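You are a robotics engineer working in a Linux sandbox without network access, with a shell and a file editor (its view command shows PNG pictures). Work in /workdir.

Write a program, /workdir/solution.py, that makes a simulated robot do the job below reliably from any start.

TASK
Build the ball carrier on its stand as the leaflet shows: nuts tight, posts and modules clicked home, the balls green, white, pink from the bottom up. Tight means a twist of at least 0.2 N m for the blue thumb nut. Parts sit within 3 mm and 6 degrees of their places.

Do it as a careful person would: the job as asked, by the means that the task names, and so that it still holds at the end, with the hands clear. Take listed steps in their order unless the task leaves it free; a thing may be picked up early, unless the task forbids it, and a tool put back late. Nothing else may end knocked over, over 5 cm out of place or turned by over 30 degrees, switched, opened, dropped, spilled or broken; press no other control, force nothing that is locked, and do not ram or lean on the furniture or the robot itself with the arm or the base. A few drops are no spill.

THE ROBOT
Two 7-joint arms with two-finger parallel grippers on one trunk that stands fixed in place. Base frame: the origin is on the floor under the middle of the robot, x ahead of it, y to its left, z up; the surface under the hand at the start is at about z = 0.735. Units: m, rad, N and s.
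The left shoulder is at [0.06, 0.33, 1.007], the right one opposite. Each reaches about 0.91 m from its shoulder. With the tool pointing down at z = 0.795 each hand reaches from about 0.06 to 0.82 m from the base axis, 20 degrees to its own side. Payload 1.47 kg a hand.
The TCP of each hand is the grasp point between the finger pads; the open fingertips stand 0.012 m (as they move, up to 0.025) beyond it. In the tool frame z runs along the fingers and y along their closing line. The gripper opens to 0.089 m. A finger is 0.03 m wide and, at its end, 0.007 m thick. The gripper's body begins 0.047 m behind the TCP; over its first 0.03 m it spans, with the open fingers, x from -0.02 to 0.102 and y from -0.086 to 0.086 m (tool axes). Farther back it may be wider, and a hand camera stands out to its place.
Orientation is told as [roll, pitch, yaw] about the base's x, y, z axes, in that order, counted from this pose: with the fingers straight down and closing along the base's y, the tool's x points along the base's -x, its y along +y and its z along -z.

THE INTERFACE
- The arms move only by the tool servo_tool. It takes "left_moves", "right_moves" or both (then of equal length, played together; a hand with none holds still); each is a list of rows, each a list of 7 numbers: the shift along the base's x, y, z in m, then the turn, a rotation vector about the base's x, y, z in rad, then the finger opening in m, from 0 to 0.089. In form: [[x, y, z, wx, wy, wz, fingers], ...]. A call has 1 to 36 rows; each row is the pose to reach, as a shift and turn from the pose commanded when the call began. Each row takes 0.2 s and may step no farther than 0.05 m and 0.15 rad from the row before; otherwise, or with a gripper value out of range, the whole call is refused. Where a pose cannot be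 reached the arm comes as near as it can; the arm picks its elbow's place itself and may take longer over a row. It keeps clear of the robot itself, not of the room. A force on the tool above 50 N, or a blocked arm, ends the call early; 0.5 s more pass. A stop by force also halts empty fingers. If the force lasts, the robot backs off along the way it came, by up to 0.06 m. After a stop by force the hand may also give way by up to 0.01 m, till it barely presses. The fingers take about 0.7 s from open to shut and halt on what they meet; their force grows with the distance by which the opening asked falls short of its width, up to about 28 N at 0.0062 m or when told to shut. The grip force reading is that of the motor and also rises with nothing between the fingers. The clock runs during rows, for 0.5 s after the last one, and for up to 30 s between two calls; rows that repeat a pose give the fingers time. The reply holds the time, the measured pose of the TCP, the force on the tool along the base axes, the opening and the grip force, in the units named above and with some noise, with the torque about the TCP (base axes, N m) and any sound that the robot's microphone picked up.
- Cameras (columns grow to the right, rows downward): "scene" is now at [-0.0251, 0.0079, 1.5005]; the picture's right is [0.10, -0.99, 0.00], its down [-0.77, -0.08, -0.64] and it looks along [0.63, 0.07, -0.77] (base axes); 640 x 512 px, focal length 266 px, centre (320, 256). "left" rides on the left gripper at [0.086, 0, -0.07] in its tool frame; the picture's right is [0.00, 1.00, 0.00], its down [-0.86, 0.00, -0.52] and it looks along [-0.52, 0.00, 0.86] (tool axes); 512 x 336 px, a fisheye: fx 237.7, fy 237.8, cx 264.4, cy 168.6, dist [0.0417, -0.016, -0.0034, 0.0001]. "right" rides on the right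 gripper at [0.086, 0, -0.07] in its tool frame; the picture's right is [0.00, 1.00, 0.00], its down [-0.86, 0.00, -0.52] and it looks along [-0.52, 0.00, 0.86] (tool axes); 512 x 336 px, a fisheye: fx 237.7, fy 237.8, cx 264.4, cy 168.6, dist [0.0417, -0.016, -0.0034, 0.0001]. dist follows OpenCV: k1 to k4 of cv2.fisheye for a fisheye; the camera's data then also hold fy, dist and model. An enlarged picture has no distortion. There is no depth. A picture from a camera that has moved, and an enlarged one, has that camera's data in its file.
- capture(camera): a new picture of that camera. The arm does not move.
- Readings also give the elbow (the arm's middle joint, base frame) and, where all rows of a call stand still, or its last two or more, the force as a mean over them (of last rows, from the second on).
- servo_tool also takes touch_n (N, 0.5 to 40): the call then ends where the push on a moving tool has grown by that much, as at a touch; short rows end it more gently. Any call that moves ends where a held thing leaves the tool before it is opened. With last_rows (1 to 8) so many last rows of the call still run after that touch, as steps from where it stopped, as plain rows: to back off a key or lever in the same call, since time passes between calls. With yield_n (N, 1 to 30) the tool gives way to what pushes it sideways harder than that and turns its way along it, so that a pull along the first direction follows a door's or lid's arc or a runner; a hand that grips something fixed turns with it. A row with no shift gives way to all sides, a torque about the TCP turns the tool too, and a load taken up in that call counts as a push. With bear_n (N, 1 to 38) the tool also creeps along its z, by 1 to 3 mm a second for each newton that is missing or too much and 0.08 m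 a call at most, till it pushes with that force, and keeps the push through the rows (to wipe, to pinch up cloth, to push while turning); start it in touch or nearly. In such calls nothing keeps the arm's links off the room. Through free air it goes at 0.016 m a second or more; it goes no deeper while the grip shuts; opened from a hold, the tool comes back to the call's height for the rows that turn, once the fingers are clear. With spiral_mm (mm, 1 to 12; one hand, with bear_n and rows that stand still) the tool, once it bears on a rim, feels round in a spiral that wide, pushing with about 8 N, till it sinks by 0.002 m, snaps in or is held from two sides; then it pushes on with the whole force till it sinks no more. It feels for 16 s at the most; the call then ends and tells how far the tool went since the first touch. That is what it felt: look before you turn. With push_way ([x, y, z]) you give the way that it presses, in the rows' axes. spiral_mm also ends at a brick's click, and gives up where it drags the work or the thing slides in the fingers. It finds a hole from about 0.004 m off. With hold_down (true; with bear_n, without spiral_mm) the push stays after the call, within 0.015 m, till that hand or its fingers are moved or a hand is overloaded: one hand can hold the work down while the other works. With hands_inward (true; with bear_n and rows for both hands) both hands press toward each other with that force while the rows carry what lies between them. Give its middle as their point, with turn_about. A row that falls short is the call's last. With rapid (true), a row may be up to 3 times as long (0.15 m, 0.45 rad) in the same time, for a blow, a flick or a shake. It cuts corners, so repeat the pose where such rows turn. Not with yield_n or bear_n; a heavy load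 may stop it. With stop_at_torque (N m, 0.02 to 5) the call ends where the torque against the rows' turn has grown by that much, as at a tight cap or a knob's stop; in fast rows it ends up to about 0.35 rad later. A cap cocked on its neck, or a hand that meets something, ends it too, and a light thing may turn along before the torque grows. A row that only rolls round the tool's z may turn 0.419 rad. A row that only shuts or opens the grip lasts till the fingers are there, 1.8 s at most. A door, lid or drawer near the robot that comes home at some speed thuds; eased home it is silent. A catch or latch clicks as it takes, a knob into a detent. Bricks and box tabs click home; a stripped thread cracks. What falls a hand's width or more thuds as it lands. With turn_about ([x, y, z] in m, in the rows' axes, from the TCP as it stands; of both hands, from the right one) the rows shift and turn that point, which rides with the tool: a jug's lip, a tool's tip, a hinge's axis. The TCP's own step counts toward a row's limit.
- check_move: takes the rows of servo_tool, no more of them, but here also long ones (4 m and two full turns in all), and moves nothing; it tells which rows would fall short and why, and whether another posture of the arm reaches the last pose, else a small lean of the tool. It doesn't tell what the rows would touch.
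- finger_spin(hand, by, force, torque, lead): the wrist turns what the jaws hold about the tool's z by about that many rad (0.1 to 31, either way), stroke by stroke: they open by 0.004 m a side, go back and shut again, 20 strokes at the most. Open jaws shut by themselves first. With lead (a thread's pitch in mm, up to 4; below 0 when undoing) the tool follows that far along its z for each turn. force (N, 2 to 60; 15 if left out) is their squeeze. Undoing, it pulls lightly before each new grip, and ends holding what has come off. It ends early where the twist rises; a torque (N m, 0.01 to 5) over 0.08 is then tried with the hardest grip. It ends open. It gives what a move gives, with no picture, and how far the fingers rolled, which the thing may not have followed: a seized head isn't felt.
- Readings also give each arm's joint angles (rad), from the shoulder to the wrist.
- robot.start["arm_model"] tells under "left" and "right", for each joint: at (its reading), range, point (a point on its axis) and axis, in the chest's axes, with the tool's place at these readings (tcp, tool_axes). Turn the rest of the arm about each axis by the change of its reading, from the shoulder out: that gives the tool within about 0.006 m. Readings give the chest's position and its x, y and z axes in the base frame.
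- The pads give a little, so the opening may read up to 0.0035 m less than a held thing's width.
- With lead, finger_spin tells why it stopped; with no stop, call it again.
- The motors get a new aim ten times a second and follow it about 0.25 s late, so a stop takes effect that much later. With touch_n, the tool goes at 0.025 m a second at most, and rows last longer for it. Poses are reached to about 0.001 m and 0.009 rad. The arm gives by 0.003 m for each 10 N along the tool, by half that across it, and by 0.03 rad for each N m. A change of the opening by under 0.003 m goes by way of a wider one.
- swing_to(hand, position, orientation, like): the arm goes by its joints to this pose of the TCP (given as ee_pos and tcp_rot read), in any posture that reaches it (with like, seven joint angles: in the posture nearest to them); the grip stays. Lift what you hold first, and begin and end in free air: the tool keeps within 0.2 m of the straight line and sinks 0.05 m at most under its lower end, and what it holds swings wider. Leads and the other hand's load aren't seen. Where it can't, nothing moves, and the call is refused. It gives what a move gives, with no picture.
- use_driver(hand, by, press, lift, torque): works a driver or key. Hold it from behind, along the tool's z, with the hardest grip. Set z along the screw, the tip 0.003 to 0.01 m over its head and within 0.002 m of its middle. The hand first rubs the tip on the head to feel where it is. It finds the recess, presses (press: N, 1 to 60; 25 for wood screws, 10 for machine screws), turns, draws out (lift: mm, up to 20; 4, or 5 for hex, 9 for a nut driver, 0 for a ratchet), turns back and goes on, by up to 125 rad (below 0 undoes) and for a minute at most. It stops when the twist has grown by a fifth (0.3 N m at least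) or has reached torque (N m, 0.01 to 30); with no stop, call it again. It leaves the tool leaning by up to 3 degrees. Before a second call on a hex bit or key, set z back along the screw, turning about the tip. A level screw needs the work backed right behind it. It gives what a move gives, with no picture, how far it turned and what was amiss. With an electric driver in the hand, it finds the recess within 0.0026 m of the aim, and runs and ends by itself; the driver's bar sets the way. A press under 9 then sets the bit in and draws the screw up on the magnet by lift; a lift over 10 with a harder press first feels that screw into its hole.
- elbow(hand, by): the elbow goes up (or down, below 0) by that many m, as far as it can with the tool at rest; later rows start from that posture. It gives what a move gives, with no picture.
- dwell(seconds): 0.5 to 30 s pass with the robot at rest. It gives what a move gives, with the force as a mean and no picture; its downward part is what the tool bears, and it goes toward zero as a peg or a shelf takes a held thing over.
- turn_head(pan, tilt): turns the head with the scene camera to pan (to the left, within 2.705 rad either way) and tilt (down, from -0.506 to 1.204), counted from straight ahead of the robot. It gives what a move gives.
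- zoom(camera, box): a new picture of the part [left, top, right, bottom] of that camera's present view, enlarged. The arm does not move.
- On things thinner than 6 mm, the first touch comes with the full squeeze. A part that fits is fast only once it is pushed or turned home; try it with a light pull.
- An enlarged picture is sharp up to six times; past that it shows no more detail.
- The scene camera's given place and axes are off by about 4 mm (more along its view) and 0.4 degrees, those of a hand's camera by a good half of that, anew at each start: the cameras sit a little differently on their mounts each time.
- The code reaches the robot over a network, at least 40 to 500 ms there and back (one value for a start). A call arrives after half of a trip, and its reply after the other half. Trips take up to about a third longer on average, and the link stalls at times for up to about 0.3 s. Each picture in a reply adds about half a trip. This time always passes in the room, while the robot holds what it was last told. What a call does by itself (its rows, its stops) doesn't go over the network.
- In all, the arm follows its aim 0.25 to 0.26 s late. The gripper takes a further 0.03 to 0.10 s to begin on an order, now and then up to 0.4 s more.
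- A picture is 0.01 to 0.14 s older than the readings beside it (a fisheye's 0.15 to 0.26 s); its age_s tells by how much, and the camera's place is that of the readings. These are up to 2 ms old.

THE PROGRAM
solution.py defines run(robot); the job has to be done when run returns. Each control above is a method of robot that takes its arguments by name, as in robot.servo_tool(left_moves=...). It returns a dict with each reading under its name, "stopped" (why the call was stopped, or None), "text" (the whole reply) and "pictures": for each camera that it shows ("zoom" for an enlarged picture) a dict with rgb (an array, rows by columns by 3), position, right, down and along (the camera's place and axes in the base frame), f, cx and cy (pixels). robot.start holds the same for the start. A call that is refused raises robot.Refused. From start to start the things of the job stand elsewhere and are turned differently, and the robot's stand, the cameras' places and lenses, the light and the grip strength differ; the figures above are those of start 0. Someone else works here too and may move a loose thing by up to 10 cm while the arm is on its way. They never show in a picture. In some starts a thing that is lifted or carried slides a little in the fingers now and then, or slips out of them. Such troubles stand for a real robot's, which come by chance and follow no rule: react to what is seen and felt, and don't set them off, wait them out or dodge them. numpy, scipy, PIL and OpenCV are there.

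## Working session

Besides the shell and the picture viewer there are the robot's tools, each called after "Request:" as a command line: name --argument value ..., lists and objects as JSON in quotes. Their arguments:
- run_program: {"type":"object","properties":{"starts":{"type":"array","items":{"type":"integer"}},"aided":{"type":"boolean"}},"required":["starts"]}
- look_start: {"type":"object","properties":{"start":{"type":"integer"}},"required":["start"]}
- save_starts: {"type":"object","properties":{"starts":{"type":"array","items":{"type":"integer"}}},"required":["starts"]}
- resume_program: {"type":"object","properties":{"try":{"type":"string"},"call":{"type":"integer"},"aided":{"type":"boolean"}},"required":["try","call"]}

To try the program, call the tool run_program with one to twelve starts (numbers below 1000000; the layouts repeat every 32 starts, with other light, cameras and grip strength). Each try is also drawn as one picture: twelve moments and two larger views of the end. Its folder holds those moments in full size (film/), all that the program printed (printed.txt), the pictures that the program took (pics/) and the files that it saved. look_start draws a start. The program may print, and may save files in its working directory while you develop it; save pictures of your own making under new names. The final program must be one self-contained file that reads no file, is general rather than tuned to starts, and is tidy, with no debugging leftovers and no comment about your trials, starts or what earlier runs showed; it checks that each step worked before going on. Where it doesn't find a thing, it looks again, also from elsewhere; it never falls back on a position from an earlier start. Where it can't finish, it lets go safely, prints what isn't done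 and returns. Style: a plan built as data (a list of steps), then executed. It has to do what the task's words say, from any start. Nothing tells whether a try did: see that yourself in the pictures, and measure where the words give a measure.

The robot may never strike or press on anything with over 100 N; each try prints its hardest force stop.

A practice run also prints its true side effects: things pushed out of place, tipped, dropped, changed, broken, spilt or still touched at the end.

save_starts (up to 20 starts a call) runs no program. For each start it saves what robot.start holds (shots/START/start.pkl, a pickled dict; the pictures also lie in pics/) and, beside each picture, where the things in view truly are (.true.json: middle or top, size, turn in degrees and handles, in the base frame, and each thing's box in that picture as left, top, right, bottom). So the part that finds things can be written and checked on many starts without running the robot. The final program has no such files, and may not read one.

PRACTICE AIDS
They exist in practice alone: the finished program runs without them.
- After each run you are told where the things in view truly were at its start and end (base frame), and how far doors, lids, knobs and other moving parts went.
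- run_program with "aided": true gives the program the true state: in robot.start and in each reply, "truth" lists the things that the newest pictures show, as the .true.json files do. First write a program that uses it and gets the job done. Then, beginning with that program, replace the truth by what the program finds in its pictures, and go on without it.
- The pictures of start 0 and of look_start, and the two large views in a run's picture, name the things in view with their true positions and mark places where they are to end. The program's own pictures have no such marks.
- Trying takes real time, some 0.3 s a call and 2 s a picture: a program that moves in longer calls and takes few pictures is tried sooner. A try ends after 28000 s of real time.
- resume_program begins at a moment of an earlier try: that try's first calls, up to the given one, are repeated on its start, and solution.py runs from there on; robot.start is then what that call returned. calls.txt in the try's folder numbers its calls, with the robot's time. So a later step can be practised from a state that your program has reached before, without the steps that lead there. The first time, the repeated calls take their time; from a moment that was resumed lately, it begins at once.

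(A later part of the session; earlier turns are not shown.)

Request:
run_program --starts '[181,182,183,184,185,186,187,188,189,191,212,244]'

```text
start 181: the program ran to its end; ended at 1306 s after 534 calls; force stops 0; side effects: none; picture: runs/040_start181/film.png
truly, at the start (base frame, m): cart chassis middle [0.43, 0.26, 0.758], turned -86.0 degrees; wheelset middle [0.74, 0.457, 0.763], turned -110.0 degrees; wheelset middle [0.579, 0.223, 0.763], turned -100.0 degrees; cart deck middle [0.419, -0.077, 0.743], turned -87.0 degrees; teal rack frame middle [0.307, 0.213, 0.74], turned 179.0 degrees; purple rack frame middle [0.324, 0.358, 0.74], turned 48.0 degrees; green cargo ball middle [0.322, -0.035, 0.761], turned -173.0 degrees; white cargo ball middle [0.334, -0.176, 0.761], turned 85.0 degrees; pink cargo ball middle [0.497, -0.299, 0.769], turned 22.0 degrees; rack cross middle [0.355, 0.49, 0.747], turned 38.0 degrees; blue thumb nut middle [0.523, -0.023, 0.742], turned -87.0 degrees; blue thumb nut middle [0.585, 0.199, 0.742], turned 48.0 degrees; drive motor middle [0.727, -0.287, 0.752], turned -90.0 degrees; battery block middle [0.586, 0.022, 0.75], turned -9.0 degrees; receiver block middle [0.34, -0.269, 0.746], turned 131.0 degrees; headlamp middle [0.296, 0.091, 0.75], turned 83.0 degrees
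truly, at the end (base frame, m): cart chassis middle [0.523, 0.116, 0.78], turned -89.0 degrees; wheelset middle [0.521, 0.22, 0.773], turned -89.0 degrees; wheelset middle [0.526, 0.001, 0.773], turned -89.0 degrees; cart deck middle [0.522, 0.11, 0.789], turned -89.0 degrees; teal rack frame middle [0.522, 0.131, 0.866], turned 91.0 degrees; purple rack frame middle [0.523, 0.13, 0.948], turned 91.0 degrees; green cargo ball middle [0.522, 0.126, 0.817], turned 9.0 degrees; white cargo ball middle [0.522, 0.133, 0.868], turned -95.0 degrees; pink cargo ball middle [0.519, 0.134, 0.92], turned -126.0 degrees; rack cross middle [0.522, 0.13, 0.965], turned -89.0 degrees; blue thumb nut middle [0.522, 0.18, 0.798], turned -121.0 degrees; blue thumb nut middle [0.524, 0.04, 0.798], turned -114.0 degrees; drive motor middle [0.538, 0.001, 0.808], turned -89.0 degrees; battery block middle [0.523, 0.072, 0.806], turned 91.0 degrees; receiver block middle [0.523, 0.072, 0.826], turned -89.0 degrees; headlamp middle [0.52, 0.23, 0.806], turned -90.0 degrees
The ball carrier is built.

start 182: the program ran to its end; ended at 1205 s after 510 calls; force stops 0; side effects: none; picture: runs/040_start182/film.png
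truly, at the start (base frame, m): cart chassis middle [0.419, 0.228, 0.758], turned -91.0 degrees; wheelset middle [0.486, 0.46, 0.763], turned 66.0 degrees; wheelset middle [0.55, 0.254, 0.765], turned 22.0 degrees; cart deck middle [0.423, -0.095, 0.743], turned -88.0 degrees; teal rack frame middle [0.311, 0.133, 0.74], turned 53.0 degrees; purple rack frame middle [0.32, 0.325, 0.74], turned -45.0 degrees; green cargo ball middle [0.674, -0.361, 0.761], turned 89.0 degrees; white cargo ball middle [0.526, -0.205, 0.769], turned 53.0 degrees; pink cargo ball middle [0.613, 0.108, 0.761], turned 106.0 degrees; rack cross middle [0.316, 0.469, 0.747], turned 161.0 degrees; blue thumb nut middle [0.328, 0.023, 0.742], turned -12.0 degrees; blue thumb nut middle [0.536, -0.079, 0.742], turned 3.0 degrees; drive motor middle [0.324, -0.353, 0.752], turned 168.0 degrees; battery block middle [0.336, -0.268, 0.75], turned 64.0 degrees; receiver block middle [0.32, -0.158, 0.746], turned 93.0 degrees; headlamp middle [0.434, -0.358, 0.75], turned 61.0 degrees
truly, at the end (base frame, m): cart chassis middle [0.523, 0.066, 0.78], turned -90.0 degrees; wheelset middle [0.523, 0.17, 0.773], turned 89.0 degrees; wheelset middle [0.524, -0.05, 0.773], turned 90.0 degrees; cart deck middle [0.522, 0.06, 0.789], turned -90.0 degrees; teal rack frame middle [0.523, 0.081, 0.866], turned 0.0 degrees; purple rack frame middle [0.523, 0.08, 0.948], turned -90.0 degrees; green cargo ball middle [0.521, 0.077, 0.817], turned 134.0 degrees; white cargo ball middle [0.523, 0.082, 0.869], turned 87.0 degrees; pink cargo ball middle [0.522, 0.073, 0.92], turned 163.0 degrees; rack cross middle [0.523, 0.08, 0.965], turned 180.0 degrees; blue thumb nut middle [0.523, 0.13, 0.798], turned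 114.0 degrees; blue thumb nut middle [0.522, -0.01, 0.798], turned 35.0 degrees; drive motor middle [0.536, -0.05, 0.808], turned -90.0 degrees; battery block middle [0.522, 0.022, 0.806], turned 90.0 degrees; receiver block middle [0.522, 0.022, 0.826], turned 90.0 degrees; headlamp middle [0.523, 0.18, 0.806], turned -90.0 degrees
Trying again, because a finger met something on its way to the deck.
Trying again, because the headlamp lies otherwise than was planned for.
The ball carrier is built.

start 183: the program ran to its end; ended at 1540 s after 544 calls; force stops 0; side effects: none; picture: runs/040_start183/film.png
truly, at the start (base frame, m): cart chassis middle [0.422, 0.282, 0.758], turned -96.0 degrees; wheelset middle [0.6, 0.494, 0.765], turned 121.0 degrees; wheelset middle [0.578, 0.295, 0.763], turned -76.0 degrees; cart deck middle [0.611, 0.125, 0.743], turned -92.0 degrees; teal rack frame middle [0.315, 0.166, 0.74], turned 28.0 degrees; purple rack frame middle [0.313, 0.307, 0.74], turned 68.0 degrees; green cargo ball middle [0.68, -0.268, 0.761], turned -137.0 degrees; white cargo ball middle [0.321, 0.17, 0.761], turned 80.0 degrees; pink cargo ball middle [0.327, -0.058, 0.761], turned 40.0 degrees; rack cross middle [0.401, 0.534, 0.747], turned 125.0 degrees; blue thumb nut middle [0.303, -0.178, 0.742], turned 175.0 degrees; blue thumb nut middle [0.485, 0.041, 0.742], turned 93.0 degrees; drive motor middle [0.315, 0.084, 0.752], turned -95.0 degrees; battery block middle [0.422, 0.092, 0.75], turned -88.0 degrees; receiver block middle [0.424, -0.222, 0.746], turned -94.0 degrees; headlamp middle [0.355, -0.228, 0.75], turned 152.0 degrees
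truly, at the end (base frame, m): cart chassis middle [0.523, 0.166, 0.78], turned -89.0 degrees; wheelset middle [0.521, 0.27, 0.773], turned 91.0 degrees; wheelset middle [0.525, 0.05, 0.773], turned -89.0 degrees; cart deck middle [0.522, 0.16, 0.789], turned -89.0 degrees; teal rack frame middle [0.521, 0.18, 0.866], turned -179.0 degrees; purple rack frame middle [0.522, 0.18, 0.948], turned -179.0 degrees; green cargo ball middle [0.526, 0.181, 0.817], turned 43.0 degrees; white cargo ball middle [0.52, 0.179, 0.868], turned 141.0 degrees; pink cargo ball middle [0.516, 0.182, 0.92], turned -50.0 degrees; rack cross middle [0.522, 0.18, 0.965], turned 91.0 degrees; blue thumb nut middle [0.524, 0.09, 0.798], turned -166.0 degrees; blue thumb nut middle [0.522, 0.23, 0.798], turned 128.0 degrees; drive motor middle [0.537, 0.051, 0.808], turned -89.0 degrees; battery block middle [0.523, 0.122, 0.806], turned 91.0 degrees; receiver block middle [0.523, 0.122, 0.826], turned 91.0 degrees; headlamp middle [0.52, 0.28, 0.806], turned -89.0 degrees
Trying again, because the headlamp is not where it was.
The ball carrier is built.

start 184: the program ran to its end; ended at 1321 s after 549 calls; force stops 0; side effects: none; picture: runs/040_start184/film.png
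truly, at the start (base frame, m): cart chassis middle [0.518, 0.334, 0.758], turned -94.0 degrees; wheelset middle [0.77, 0.514, 0.763], turned 12.0 degrees; wheelset middle [0.658, 0.341, 0.767], turned -90.0 degrees; cart deck middle [0.528, -0.062, 0.743], turned -91.0 degrees; teal rack frame middle [0.406, 0.015, 0.74], turned -159.0 degrees; purple rack frame middle [0.419, 0.374, 0.74], turned -28.0 degrees; green cargo ball middle [0.562, -0.318, 0.761], turned -88.0 degrees; white cargo ball middle [0.474, -0.106, 0.761], turned 168.0 degrees; pink cargo ball middle [0.4, -0.286, 0.761], turned 177.0 degrees; rack cross middle [0.525, 0.139, 0.747], turned -99.0 degrees; blue thumb nut middle [0.696, 0.08, 0.742], turned -124.0 degrees; blue thumb nut middle [0.591, 0.228, 0.742], turned -61.0 degrees; drive motor middle [0.521, -0.235, 0.752], turned -94.0 degrees; battery block middle [0.406, -0.137, 0.75], turned 151.0 degrees; receiver block middle [0.695, 0.009, 0.746], turned -124.0 degrees; headlamp middle [0.39, -0.226, 0.75], turned 86.0 degrees
truly, at the end (base frame, m): cart chassis middle [0.623, 0.116, 0.78], turned -90.0 degrees; wheelset middle [0.623, 0.001, 0.773], turned 91.0 degrees; wheelset middle [0.622, 0.22, 0.773], turned -89.0 degrees; cart deck middle [0.623, 0.11, 0.789], turned -90.0 degrees; teal rack frame middle [0.624, 0.129, 0.866], turned 0.0 degrees; purple rack frame middle [0.623, 0.13, 0.948], turned 90.0 degrees; green cargo ball middle [0.618, 0.129, 0.817], turned 34.0 degrees; white cargo ball middle [0.625, 0.129, 0.868], turned -19.0 degrees; pink cargo ball middle [0.623, 0.137, 0.92], turned 33.0 degrees; rack cross middle [0.623, 0.13, 0.965], turned -180.0 degrees; blue thumb nut middle [0.622, 0.18, 0.798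], turned -41.0 degrees; blue thumb nut middle [0.623, 0.04, 0.798], turned -25.0 degrees; drive motor middle [0.637, 0.0, 0.808], turned -90.0 degrees; battery block middle [0.623, 0.072, 0.806], turned -90.0 degrees; receiver block middle [0.623, 0.072, 0.826], turned 90.0 degrees; headlamp middle [0.622, 0.23, 0.806], turned -90.0 degrees
Trying again, because the jaws did not close on the receiver.
The ball carrier is built.

start 185: the program ran to its end; ended at 1730 s after 662 calls; force stops 0; side effects: none; picture: runs/040_start185/film.png
truly, at the start (base frame, m): cart chassis middle [0.516, 0.317, 0.758], turned -98.0 degrees; wheelset middle [0.637, 0.43, 0.767], turned 145.0 degrees; wheelset middle [0.675, 0.283, 0.763], turned 116.0 degrees; cart deck middle [0.528, 0.011, 0.743], turned -91.0 degrees; teal rack frame middle [0.424, -0.027, 0.74], turned 59.0 degrees; purple rack frame middle [0.401, 0.357, 0.74], turned -113.0 degrees; green cargo ball middle [0.74, -0.27, 0.761], turned -155.0 degrees; white cargo ball middle [0.678, 0.127, 0.761], turned -95.0 degrees; pink cargo ball middle [0.453, -0.267, 0.761], turned -18.0 degrees; rack cross middle [0.483, 0.531, 0.747], turned 94.0 degrees; blue thumb nut middle [0.409, 0.091, 0.742], turned 94.0 degrees; blue thumb nut middle [0.726, -0.015, 0.742], turned -2.0 degrees; drive motor middle [0.387, -0.144, 0.752], turned -147.0 degrees; battery block middle [0.523, -0.171, 0.75], turned 76.0 degrees; receiver block middle [0.694, 0.044, 0.746], turned 34.0 degrees; headlamp middle [0.784, -0.087, 0.75], turned -107.0 degrees
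truly, at the end (base frame, m): cart chassis middle [0.623, 0.166, 0.78], turned -91.0 degrees; wheelset middle [0.625, 0.27, 0.773], turned 88.0 degrees; wheelset middle [0.621, 0.05, 0.773], turned 88.0 degrees; cart deck middle [0.623, 0.161, 0.789], turned -91.0 degrees; teal rack frame middle [0.624, 0.181, 0.866], turned 179.0 degrees; purple rack frame middle [0.623, 0.181, 0.948], turned -91.0 degrees; green cargo ball middle [0.619, 0.181, 0.817], turned -96.0 degrees; white cargo ball middle [0.626, 0.18, 0.868], turned 143.0 degrees; pink cargo ball middle [0.616, 0.181, 0.919], turned 84.0 degrees; rack cross middle [0.624, 0.18, 0.965], turned 90.0 degrees; blue thumb nut middle [0.624, 0.23, 0.798], turned 119.0 degrees; blue thumb nut middle [0.622, 0.09, 0.798], turned -153.0 degrees; drive motor middle [0.635, 0.051, 0.808], turned -91.0 degrees; battery block middle [0.623, 0.123, 0.806], turned 89.0 degrees; receiver block middle [0.623, 0.123, 0.826], turned -91.0 degrees; headlamp middle [0.625, 0.281, 0.806], turned -91.0 degrees
Trying again, because the headlamp lies otherwise than was planned for.
Trying again, because stopped in row 11 (left hand): the held thing left the tool; the commanded pose is now the measured one.
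Trying again, because the post has left the hand.
The ball carrier is built.

start 186: the program ran to its end; ended at 1537 s after 558 calls; force stops 0; side effects: none; picture: runs/040_start186/film.png
truly, at the start (base frame, m): cart chassis middle [0.492, 0.286, 0.758], turned -90.0 degrees; wheelset middle [0.657, 0.395, 0.765], turned -95.0 degrees; wheelset middle [0.575, 0.249, 0.763], turned -36.0 degrees; cart deck middle [0.476, -0.023, 0.743], turned -92.0 degrees; teal rack frame middle [0.373, 0.226, 0.74], turned -101.0 degrees; purple rack frame middle [0.373, 0.378, 0.74], turned 61.0 degrees; green cargo ball middle [0.721, -0.224, 0.761], turned -30.0 degrees; white cargo ball middle [0.725, -0.332, 0.761], turned 116.0 degrees; pink cargo ball middle [0.666, 0.051, 0.761], turned -57.0 degrees; rack cross middle [0.456, 0.506, 0.747], turned -173.0 degrees; blue thumb nut middle [0.369, 0.136, 0.742], turned 113.0 degrees; blue thumb nut middle [0.477, -0.269, 0.742], turned 36.0 degrees; drive motor middle [0.849, -0.206, 0.752], turned -98.0 degrees; battery block middle [0.622, -0.061, 0.75], turned -4.0 degrees; receiver block middle [0.388, -0.03, 0.746], turned 21.0 degrees; headlamp middle [0.471, -0.207, 0.75], turned -30.0 degrees
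truly, at the end (base frame, m): cart chassis middle [0.573, 0.117, 0.78], turned -90.0 degrees; wheelset middle [0.572, 0.221, 0.773], turned -90.0 degrees; wheelset middle [0.573, 0.001, 0.773], turned -90.0 degrees; cart deck middle [0.573, 0.111, 0.789], turned -90.0 degrees; teal rack frame middle [0.573, 0.132, 0.866], turned 0.0 degrees; purple rack frame middle [0.573, 0.131, 0.948], turned 90.0 degrees; green cargo ball middle [0.573, 0.126, 0.817], turned 28.0 degrees; white cargo ball middle [0.574, 0.133, 0.868], turned -152.0 degrees; pink cargo ball middle [0.568, 0.13, 0.92], turned -176.0 degrees; rack cross middle [0.573, 0.131, 0.965], turned 0.0 degrees; blue thumb nut middle [0.573, 0.181, 0.798], turned -92.0 degrees; blue thumb nut middle [0.573, 0.041, 0.798], turned 179.0 degrees; drive motor middle [0.587, 0.001, 0.808], turned -90.0 degrees; battery block middle [0.573, 0.073, 0.806], turned 90.0 degrees; receiver block middle [0.573, 0.073, 0.826], turned -90.0 degrees; headlamp middle [0.574, 0.231, 0.806], turned -90.0 degrees
Trying again, because the headlamp lies otherwise than was planned for.
Trying again, because the battery is not where it was.
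Trying again, because the jaws did not close on the cross.
The ball carrier is built.

start 187: the program ran to its end; ended at 1666 s after 561 calls; force stops 0; side effects: none; picture: runs/040_start187/film.png
truly, at the start (base frame, m): cart chassis middle [0.483, 0.216, 0.758], turned -88.0 degrees; wheelset middle [0.655, 0.176, 0.763], turned 17.0 degrees; wheelset middle [0.677, 0.4, 0.765], turned 91.0 degrees; cart deck middle [0.456, -0.093, 0.743], turned -95.0 degrees; teal rack frame middle [0.379, 0.115, 0.74], turned -76.0 degrees; purple rack frame middle [0.468, 0.43, 0.74], turned -129.0 degrees; green cargo ball middle [0.648, -0.084, 0.761], turned -74.0 degrees; white cargo ball middle [0.796, -0.203, 0.761], turned 89.0 degrees; pink cargo ball middle [0.577, -0.27, 0.769], turned 128.0 degrees; rack cross middle [0.374, 0.259, 0.747], turned -59.0 degrees; blue thumb nut middle [0.642, -0.002, 0.742], turned -80.0 degrees; blue thumb nut middle [0.323, -0.101, 0.742], turned 72.0 degrees; drive motor middle [0.744, -0.287, 0.752], turned 111.0 degrees; battery block middle [0.372, -0.323, 0.75], turned 129.0 degrees; receiver block middle [0.66, -0.408, 0.746], turned -11.0 degrees; headlamp middle [0.451, -0.32, 0.75], turned 173.0 degrees
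truly, at the end (base frame, m): cart chassis middle [0.572, 0.066, 0.78], turned -90.0 degrees; wheelset middle [0.574, -0.049, 0.773], turned 90.0 degrees; wheelset middle [0.573, 0.171, 0.773], turned 89.0 degrees; cart deck middle [0.573, 0.06, 0.789], turned -90.0 degrees; teal rack frame middle [0.572, 0.08, 0.866], turned 90.0 degrees; purple rack frame middle [0.573, 0.08, 0.948], turned -90.0 degrees; green cargo ball middle [0.575, 0.083, 0.817], turned -179.0 degrees; white cargo ball middle [0.571, 0.08, 0.869], turned 127.0 degrees; pink cargo ball middle [0.58, 0.08, 0.92], turned 86.0 degrees; rack cross middle [0.573, 0.081, 0.965], turned 90.0 degrees; blue thumb nut middle [0.573, -0.01, 0.798], turned -90.0 degrees; blue thumb nut middle [0.572, 0.13, 0.798], turned 154.0 degrees; drive motor middle [0.587, -0.05, 0.808], turned -90.0 degrees; battery block middle [0.573, 0.022, 0.806], turned -90.0 degrees; receiver block middle [0.573, 0.022, 0.826], turned 90.0 degrees; headlamp middle [0.573, 0.18, 0.806], turned -90.0 degrees
Trying again, because stopped in row 10 (left hand): the held thing left the tool; the commanded pose is now the measured one.
Trying again, because the headlamp lies otherwise than was planned for.
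Trying again, because the jaws did not close on the purple frame.
The ball carrier is built.

start 188: the program ran to its end; ended at 1461 s after 594 calls; force stops 0; side effects: none; picture: runs/040_start188/film.png
truly, at the start (base frame, m): cart chassis middle [0.541, 0.204, 0.758], turned -88.0 degrees; wheelset middle [0.567, 0.53, 0.763], turned 102.0 degrees; wheelset middle [0.725, 0.367, 0.765], turned -86.0 degrees; cart deck middle [0.533, -0.079, 0.743], turned -92.0 degrees; teal rack frame middle [0.402, 0.091, 0.74], turned 86.0 degrees; purple rack frame middle [0.43, 0.208, 0.74], turned -96.0 degrees; green cargo ball middle [0.526, -0.319, 0.761], turned -99.0 degrees; white cargo ball middle [0.708, 0.069, 0.761], turned -139.0 degrees; pink cargo ball middle [0.739, -0.222, 0.761], turned -170.0 degrees; rack cross middle [0.458, 0.448, 0.747], turned 37.0 degrees; blue thumb nut middle [0.631, -0.087, 0.742], turned -44.0 degrees; blue thumb nut middle [0.371, -0.094, 0.742], turned -160.0 degrees; drive motor middle [0.476, -0.32, 0.752], turned -41.0 degrees; battery block middle [0.429, -0.037, 0.75], turned 6.0 degrees; receiver block middle [0.432, -0.156, 0.746], turned 58.0 degrees; headlamp middle [0.723, -0.043, 0.75], turned -152.0 degrees
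truly, at the end (base frame, m): cart chassis middle [0.623, 0.066, 0.78], turned -89.0 degrees; wheelset middle [0.624, -0.049, 0.773], turned -89.0 degrees; wheelset middle [0.621, 0.17, 0.773], turned -89.0 degrees; cart deck middle [0.623, 0.06, 0.789], turned -89.0 degrees; teal rack frame middle [0.622, 0.08, 0.866], turned -179.0 degrees; purple rack frame middle [0.623, 0.08, 0.948], turned 91.0 degrees; green cargo ball middle [0.624, 0.083, 0.817], turned 5.0 degrees; white cargo ball middle [0.621, 0.08, 0.869], turned 90.0 degrees; pink cargo ball middle [0.63, 0.08, 0.92], turned -50.0 degrees; rack cross middle [0.623, 0.08, 0.965], turned 1.0 degrees; blue thumb nut middle [0.624, -0.01, 0.798], turned 5.0 degrees; blue thumb nut middle [0.622, 0.13, 0.798], turned 41.0 degrees; drive motor middle [0.638, -0.05, 0.808], turned -90.0 degrees; battery block middle [0.624, 0.022, 0.806], turned -90.0 degrees; receiver block middle [0.624, 0.022, 0.826], turned -90.0 degrees; headlamp middle [0.622, 0.18, 0.806], turned -89.0 degrees
Trying again, because the jaws did not close on the nut.
Trying again, because the nut lies otherwise than was planned for.
Trying again, because the headlamp lies otherwise than was planned for.
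The ball carrier is built.

start 189: the program ran to its end; ended at 1437 s after 517 calls; force stops 0; side effects: none; picture: runs/040_start189/film.png
truly, at the start (base frame, m): cart chassis middle [0.48, 0.285, 0.758], turned -90.0 degrees; wheelset middle [0.683, 0.45, 0.763], turned -149.0 degrees; wheelset middle [0.553, 0.249, 0.763], turned 20.0 degrees; cart deck middle [0.479, -0.078, 0.743], turned -94.0 degrees; teal rack frame middle [0.385, 0.201, 0.74], turned 25.0 degrees; purple rack frame middle [0.366, 0.379, 0.74], turned 110.0 degrees; green cargo ball middle [0.362, -0.235, 0.761], turned 156.0 degrees; white cargo ball middle [0.65, 0.134, 0.761], turned -165.0 degrees; pink cargo ball middle [0.373, 0.039, 0.761], turned -81.0 degrees; rack cross middle [0.459, 0.488, 0.747], turned -6.0 degrees; blue thumb nut middle [0.371, 0.3, 0.742], turned -164.0 degrees; blue thumb nut middle [0.319, -0.079, 0.742], turned -103.0 degrees; drive motor middle [0.781, -0.307, 0.752], turned -100.0 degrees; battery block middle [0.665, -0.034, 0.75], turned 156.0 degrees; receiver block middle [0.379, -0.099, 0.746], turned -33.0 degrees; headlamp middle [0.491, -0.325, 0.75], turned 157.0 degrees
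truly, at the end (base frame, m): cart chassis middle [0.573, 0.116, 0.78], turned -90.0 degrees; wheelset middle [0.573, 0.0, 0.773], turned -91.0 degrees; wheelset middle [0.574, 0.22, 0.773], turned 89.0 degrees; cart deck middle [0.573, 0.109, 0.789], turned -90.0 degrees; teal rack frame middle [0.572, 0.13, 0.866], turned -180.0 degrees; purple rack frame middle [0.573, 0.13, 0.948], turned 90.0 degrees; green cargo ball middle [0.578, 0.129, 0.817], turned -24.0 degrees; white cargo ball middle [0.571, 0.13, 0.868], turned 45.0 degrees; pink cargo ball middle [0.581, 0.129, 0.919], turned 86.0 degrees; rack cross middle [0.573, 0.129, 0.965], turned 179.0 degrees; blue thumb nut middle [0.574, 0.18, 0.798], turned -154.0 degrees; blue thumb nut middle [0.573, 0.04, 0.798], turned -58.0 degrees; drive motor middle [0.587, 0.0, 0.808], turned -90.0 degrees; battery block middle [0.573, 0.071, 0.806], turned 90.0 degrees; receiver block middle [0.573, 0.071, 0.826], turned -90.0 degrees; headlamp middle [0.573, 0.229, 0.806], turned -90.0 degrees
Trying again, because the headlamp is not where it was.
The ball carrier is built.

start 191: the program ran to its end; ended at 1531 s after 586 calls; force stops 0; side effects: none; picture: runs/040_start191/film.png
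truly, at the start (base frame, m): cart chassis middle [0.583, 0.266, 0.758], turned -88.0 degrees; wheelset middle [0.665, 0.476, 0.765], turned -8.0 degrees; wheelset middle [0.745, 0.31, 0.765], turned 45.0 degrees; cart deck middle [0.578, -0.05, 0.743], turned -92.0 degrees; teal rack frame middle [0.455, 0.206, 0.74], turned 178.0 degrees; purple rack frame middle [0.485, 0.326, 0.74], turned -117.0 degrees; green cargo ball middle [0.729, -0.36, 0.761], turned 40.0 degrees; white cargo ball middle [0.814, -0.181, 0.761], turned -27.0 degrees; pink cargo ball middle [0.698, -0.266, 0.767], turned 63.0 degrees; rack cross middle [0.513, 0.465, 0.747], turned -70.0 degrees; blue thumb nut middle [0.516, 0.121, 0.742], turned 0.0 degrees; blue thumb nut middle [0.46, 0.055, 0.742], turned 101.0 degrees; drive motor middle [0.488, -0.216, 0.752], turned 145.0 degrees; battery block middle [0.488, 0.001, 0.75], turned 82.0 degrees; receiver block middle [0.596, -0.28, 0.746], turned 9.0 degrees; headlamp middle [0.709, 0.005, 0.75], turned -1.0 degrees
truly, at the end (base frame, m): cart chassis middle [0.673, 0.116, 0.78], turned -90.0 degrees; wheelset middle [0.673, 0.0, 0.773], turned -90.0 degrees; wheelset middle [0.673, 0.22, 0.773], turned 90.0 degrees; cart deck middle [0.673, 0.109, 0.789], turned -90.0 degrees; teal rack frame middle [0.672, 0.13, 0.866], turned -90.0 degrees; purple rack frame middle [0.673, 0.129, 0.948], turned -90.0 degrees; green cargo ball middle [0.673, 0.125, 0.817], turned -67.0 degrees; white cargo ball middle [0.672, 0.132, 0.868], turned 107.0 degrees; pink cargo ball middle [0.673, 0.122, 0.919], turned 113.0 degrees; rack cross middle [0.673, 0.129, 0.965], turned 180.0 degrees; blue thumb nut middle [0.673, 0.18, 0.798],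 turned -55.0 degrees; blue thumb nut middle [0.673, 0.04, 0.798], turned -13.0 degrees; drive motor middle [0.686, -0.001, 0.808], turned -90.0 degrees; battery block middle [0.673, 0.071, 0.806], turned 90.0 degrees; receiver block middle [0.673, 0.071, 0.826], turned 90.0 degrees; headlamp middle [0.673, 0.229, 0.806], turned -90.0 degrees
Trying again, because the headlamp lies otherwise than was planned for.
Trying again, because the jaws did not close on the headlamp.
The ball carrier is built.

start 212: the program ran to its end; ended at 1592 s after 547 calls; force stops 0; side effects: none; picture: runs/040_start212/film.png
truly, at the start (base frame, m): cart chassis middle [0.527, 0.205, 0.758], turned -92.0 degrees; wheelset middle [0.711, 0.385, 0.765], turned 135.0 degrees; wheelset middle [0.73, 0.041, 0.763], turned -30.0 degrees; cart deck middle [0.52, -0.124, 0.743], turned -86.0 degrees; teal rack frame middle [0.421, 0.11, 0.74], turned 167.0 degrees; purple rack frame middle [0.434, 0.239, 0.74], turned -85.0 degrees; green cargo ball middle [0.557, -0.423, 0.761], turned -92.0 degrees; white cargo ball middle [0.527, -0.355, 0.761], turned -144.0 degrees; pink cargo ball middle [0.409, -0.282, 0.761], turned 150.0 degrees; rack cross middle [0.48, 0.407, 0.747], turned -25.0 degrees; blue thumb nut middle [0.38, -0.078, 0.742], turned 168.0 degrees; blue thumb nut middle [0.745, -0.132, 0.742], turned -10.0 degrees; drive motor middle [0.894, -0.303, 0.752], turned -149.0 degrees; battery block middle [0.515, -0.309, 0.75], turned 120.0 degrees; receiver block middle [0.416, -0.182, 0.746], turned 51.0 degrees; headlamp middle [0.491, -0.382, 0.75], turned -70.0 degrees
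truly, at the end (base frame, m): cart chassis middle [0.623, 0.016, 0.78], turned -90.0 degrees; wheelset middle [0.623, -0.1, 0.773], turned 90.0 degrees; wheelset middle [0.623, 0.12, 0.773], turned -91.0 degrees; cart deck middle [0.623, 0.01, 0.789], turned -90.0 degrees; teal rack frame middle [0.623, 0.031, 0.866], turned 0.0 degrees; purple rack frame middle [0.623, 0.03, 0.948], turned 90.0 degrees; green cargo ball middle [0.622, 0.026, 0.817], turned -33.0 degrees; white cargo ball middle [0.624, 0.032, 0.868], turned -57.0 degrees; pink cargo ball middle [0.615, 0.03, 0.92], turned 106.0 degrees; rack cross middle [0.623, 0.03, 0.965], turned 0.0 degrees; blue thumb nut middle [0.622, 0.08, 0.798], turned -20.0 degrees; blue thumb nut middle [0.623, -0.06, 0.798], turned 120.0 degrees; drive motor middle [0.637, -0.1, 0.808], turned -91.0 degrees; battery block middle [0.623, -0.028, 0.806], turned 90.0 degrees; receiver block middle [0.623, -0.028, 0.826], turned -90.0 degrees; headlamp middle [0.622, 0.13, 0.806], turned -89.0 degrees
Trying again, because the headlamp lies otherwise than was planned for.
Trying again, because the jaws did not close on the motor.
The ball carrier is built.

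start 244: the program ran to its end; ended at 1500 s after 581 calls; force stops 0; side effects: none; picture: runs/040_start244/film.png
truly, at the start (base frame, m): cart chassis middle [0.527, 0.205, 0.758], turned -92.0 degrees; wheelset middle [0.711, 0.385, 0.765], turned 135.0 degrees; wheelset middle [0.73, 0.041, 0.763], turned -30.0 degrees; cart deck middle [0.52, -0.124, 0.743], turned -86.0 degrees; teal rack frame middle [0.421, 0.11, 0.74], turned 167.0 degrees; purple rack frame middle [0.434, 0.239, 0.74], turned -85.0 degrees; green cargo ball middle [0.557, -0.423, 0.761], turned -92.0 degrees; white cargo ball middle [0.527, -0.355, 0.761], turned -144.0 degrees; pink cargo ball middle [0.409, -0.282, 0.761], turned 150.0 degrees; rack cross middle [0.48, 0.407, 0.747], turned -25.0 degrees; blue thumb nut middle [0.38, -0.078, 0.742], turned 168.0 degrees; blue thumb nut middle [0.745, -0.132, 0.742], turned -10.0 degrees; drive motor middle [0.894, -0.303, 0.752], turned -149.0 degrees; battery block middle [0.515, -0.309, 0.75], turned 120.0 degrees; receiver block middle [0.416, -0.182, 0.746], turned 51.0 degrees; headlamp middle [0.491, -0.382, 0.75], turned -70.0 degrees
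truly, at the end (base frame, m): cart chassis middle [0.623, 0.016, 0.78], turned -90.0 degrees; wheelset middle [0.623, -0.1, 0.773], turned 90.0 degrees; wheelset middle [0.623, 0.12, 0.773], turned -90.0 degrees; cart deck middle [0.624, 0.01, 0.789], turned -90.0 degrees; teal rack frame middle [0.623, 0.031, 0.866], turned 0.0 degrees; purple rack frame middle [0.623, 0.03, 0.948], turned 89.0 degrees; green cargo ball middle [0.621, 0.029, 0.817], turned -34.0 degrees; white cargo ball middle [0.622, 0.032, 0.869], turned -97.0 degrees; pink cargo ball middle [0.631, 0.03, 0.92], turned 101.0 degrees; rack cross middle [0.623, 0.031, 0.965], turned 0.0 degrees; blue thumb nut middle [0.624, 0.08, 0.798], turned 130.0 degrees; blue thumb nut middle [0.623, -0.06, 0.798], turned 14.0 degrees; drive motor middle [0.636, -0.1, 0.808], turned -90.0 degrees; battery block middle [0.623, -0.028, 0.806], turned 89.0 degrees; receiver block middle [0.623, -0.028, 0.826], turned -90.0 degrees; headlamp middle [0.625, 0.13, 0.806], turned -91.0 degrees
Trying again, because the jaws did not close on the motor.
Trying again, because stopped in row 24 (left hand): the held thing left the tool; the commanded pose is now the measured one.
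The ball carrier is built.
```

```bash
cd /workdir && cmp solution.py dev/final_040.txt && echo same && python3 -m py_compile solution.py && wc -l solution.py && ls -d runs/040_* && ls runs/040_start185
```

```text
same
2752 solution.py
runs/040_start181
runs/040_start182
runs/040_start183
runs/040_start184
runs/040_start185
runs/040_start186
runs/040_start187
runs/040_start188
runs/040_start189
runs/040_start191
runs/040_start212
runs/040_start244
calls.txt
film
film.png
pics
printed.txt
solution.py
```

View /workdir/runs/040_start185/film.png

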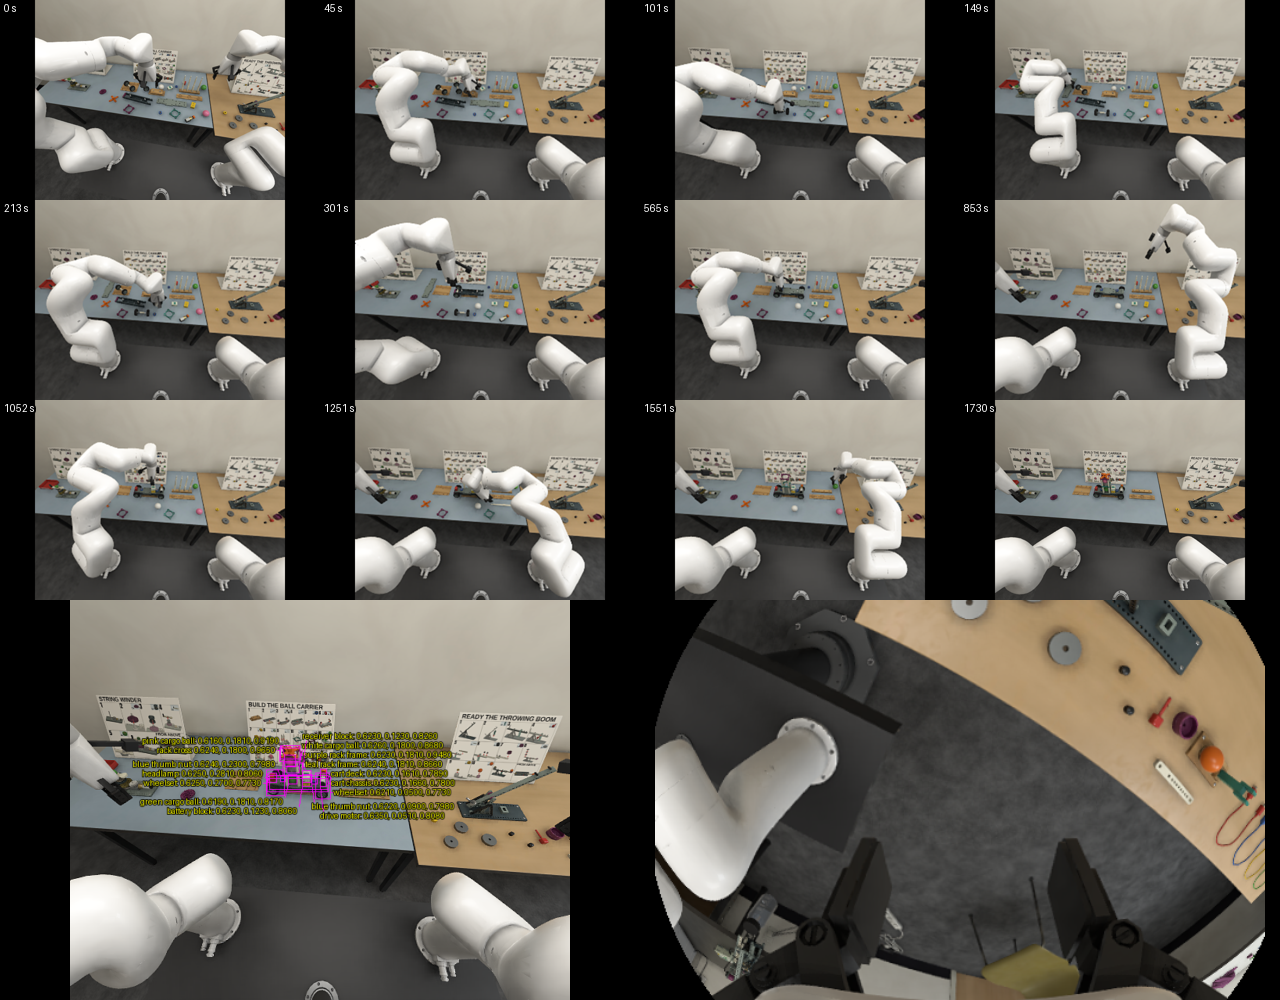

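View /workdir/runs/040_start244/film.png

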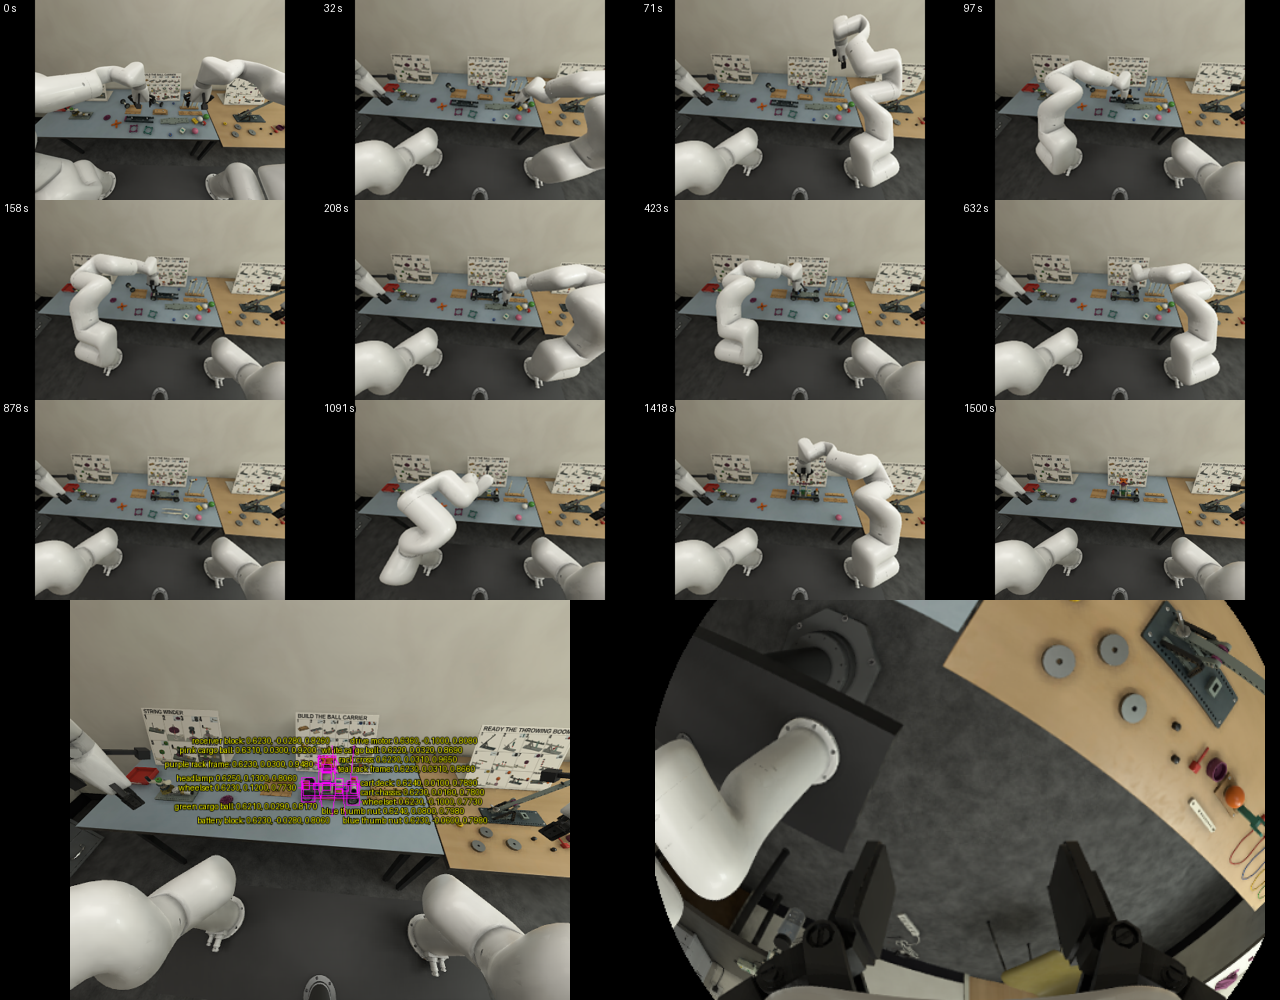

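```bash
cd /workdir && for d in runs/040_*; do cmp -s $d/solution.py solution.py && s=same || s=DIFF; echo "== $d ($s)"; grep -v -i -E '^(step|done)' $d/printed.txt | cut -c1-170 | tail -n 14; done
```

```text
== runs/040_start181 (same)
The ball carrier is built.
== runs/040_start182 (same)
Trying again, because a finger met something on its way to the deck.
Trying again, because the headlamp lies otherwise than was planned for.
The ball carrier is built.
== runs/040_start183 (same)
Trying again, because the headlamp is not where it was.
The ball carrier is built.
== runs/040_start184 (same)
Trying again, because the jaws did not close on the receiver.
The ball carrier is built.
== runs/040_start185 (same)
Trying again, because the headlamp lies otherwise than was planned for.
Trying again, because stopped in row 11 (left hand): the held thing left the tool; the commanded pose is now the measured one.
Trying again, because the post has left the hand.
The ball carrier is built.
== runs/040_start186 (same)
Trying again, because the headlamp lies otherwise than was planned for.
Trying again, because the battery is not where it was.
Trying again, because the jaws did not close on the cross.
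The ball carrier is built.
== runs/040_start187 (same)
Trying again, because stopped in row 10 (left hand): the held thing left the tool; the commanded pose is now the measured one.
Trying again, because the headlamp lies otherwise than was planned for.
Trying again, because the jaws did not close on the purple frame.
The ball carrier is built.
== runs/040_start188 (same)
Trying again, because the jaws did not close on the nut.
Trying again, because the nut lies otherwise than was planned for.
Trying again, because the headlamp lies otherwise than was planned for.
The ball carrier is built.
== runs/040_start189 (same)
Trying again, because the headlamp is not where it was.
The ball carrier is built.
== runs/040_start191 (same)
Trying again, because the headlamp lies otherwise than was planned for.
Trying again, because the jaws did not close on the headlamp.
The ball carrier is built.
== runs/040_start212 (same)
Trying again, because the headlamp lies otherwise than was planned for.
Trying again, because the jaws did not close on the motor.
The ball carrier is built.
== runs/040_start244 (same)
Trying again, because the jaws did not close on the motor.
Trying again, because stopped in row 24 (left hand): the held thing left the tool; the commanded pose is now the measured one.
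The ball carrier is built.
```

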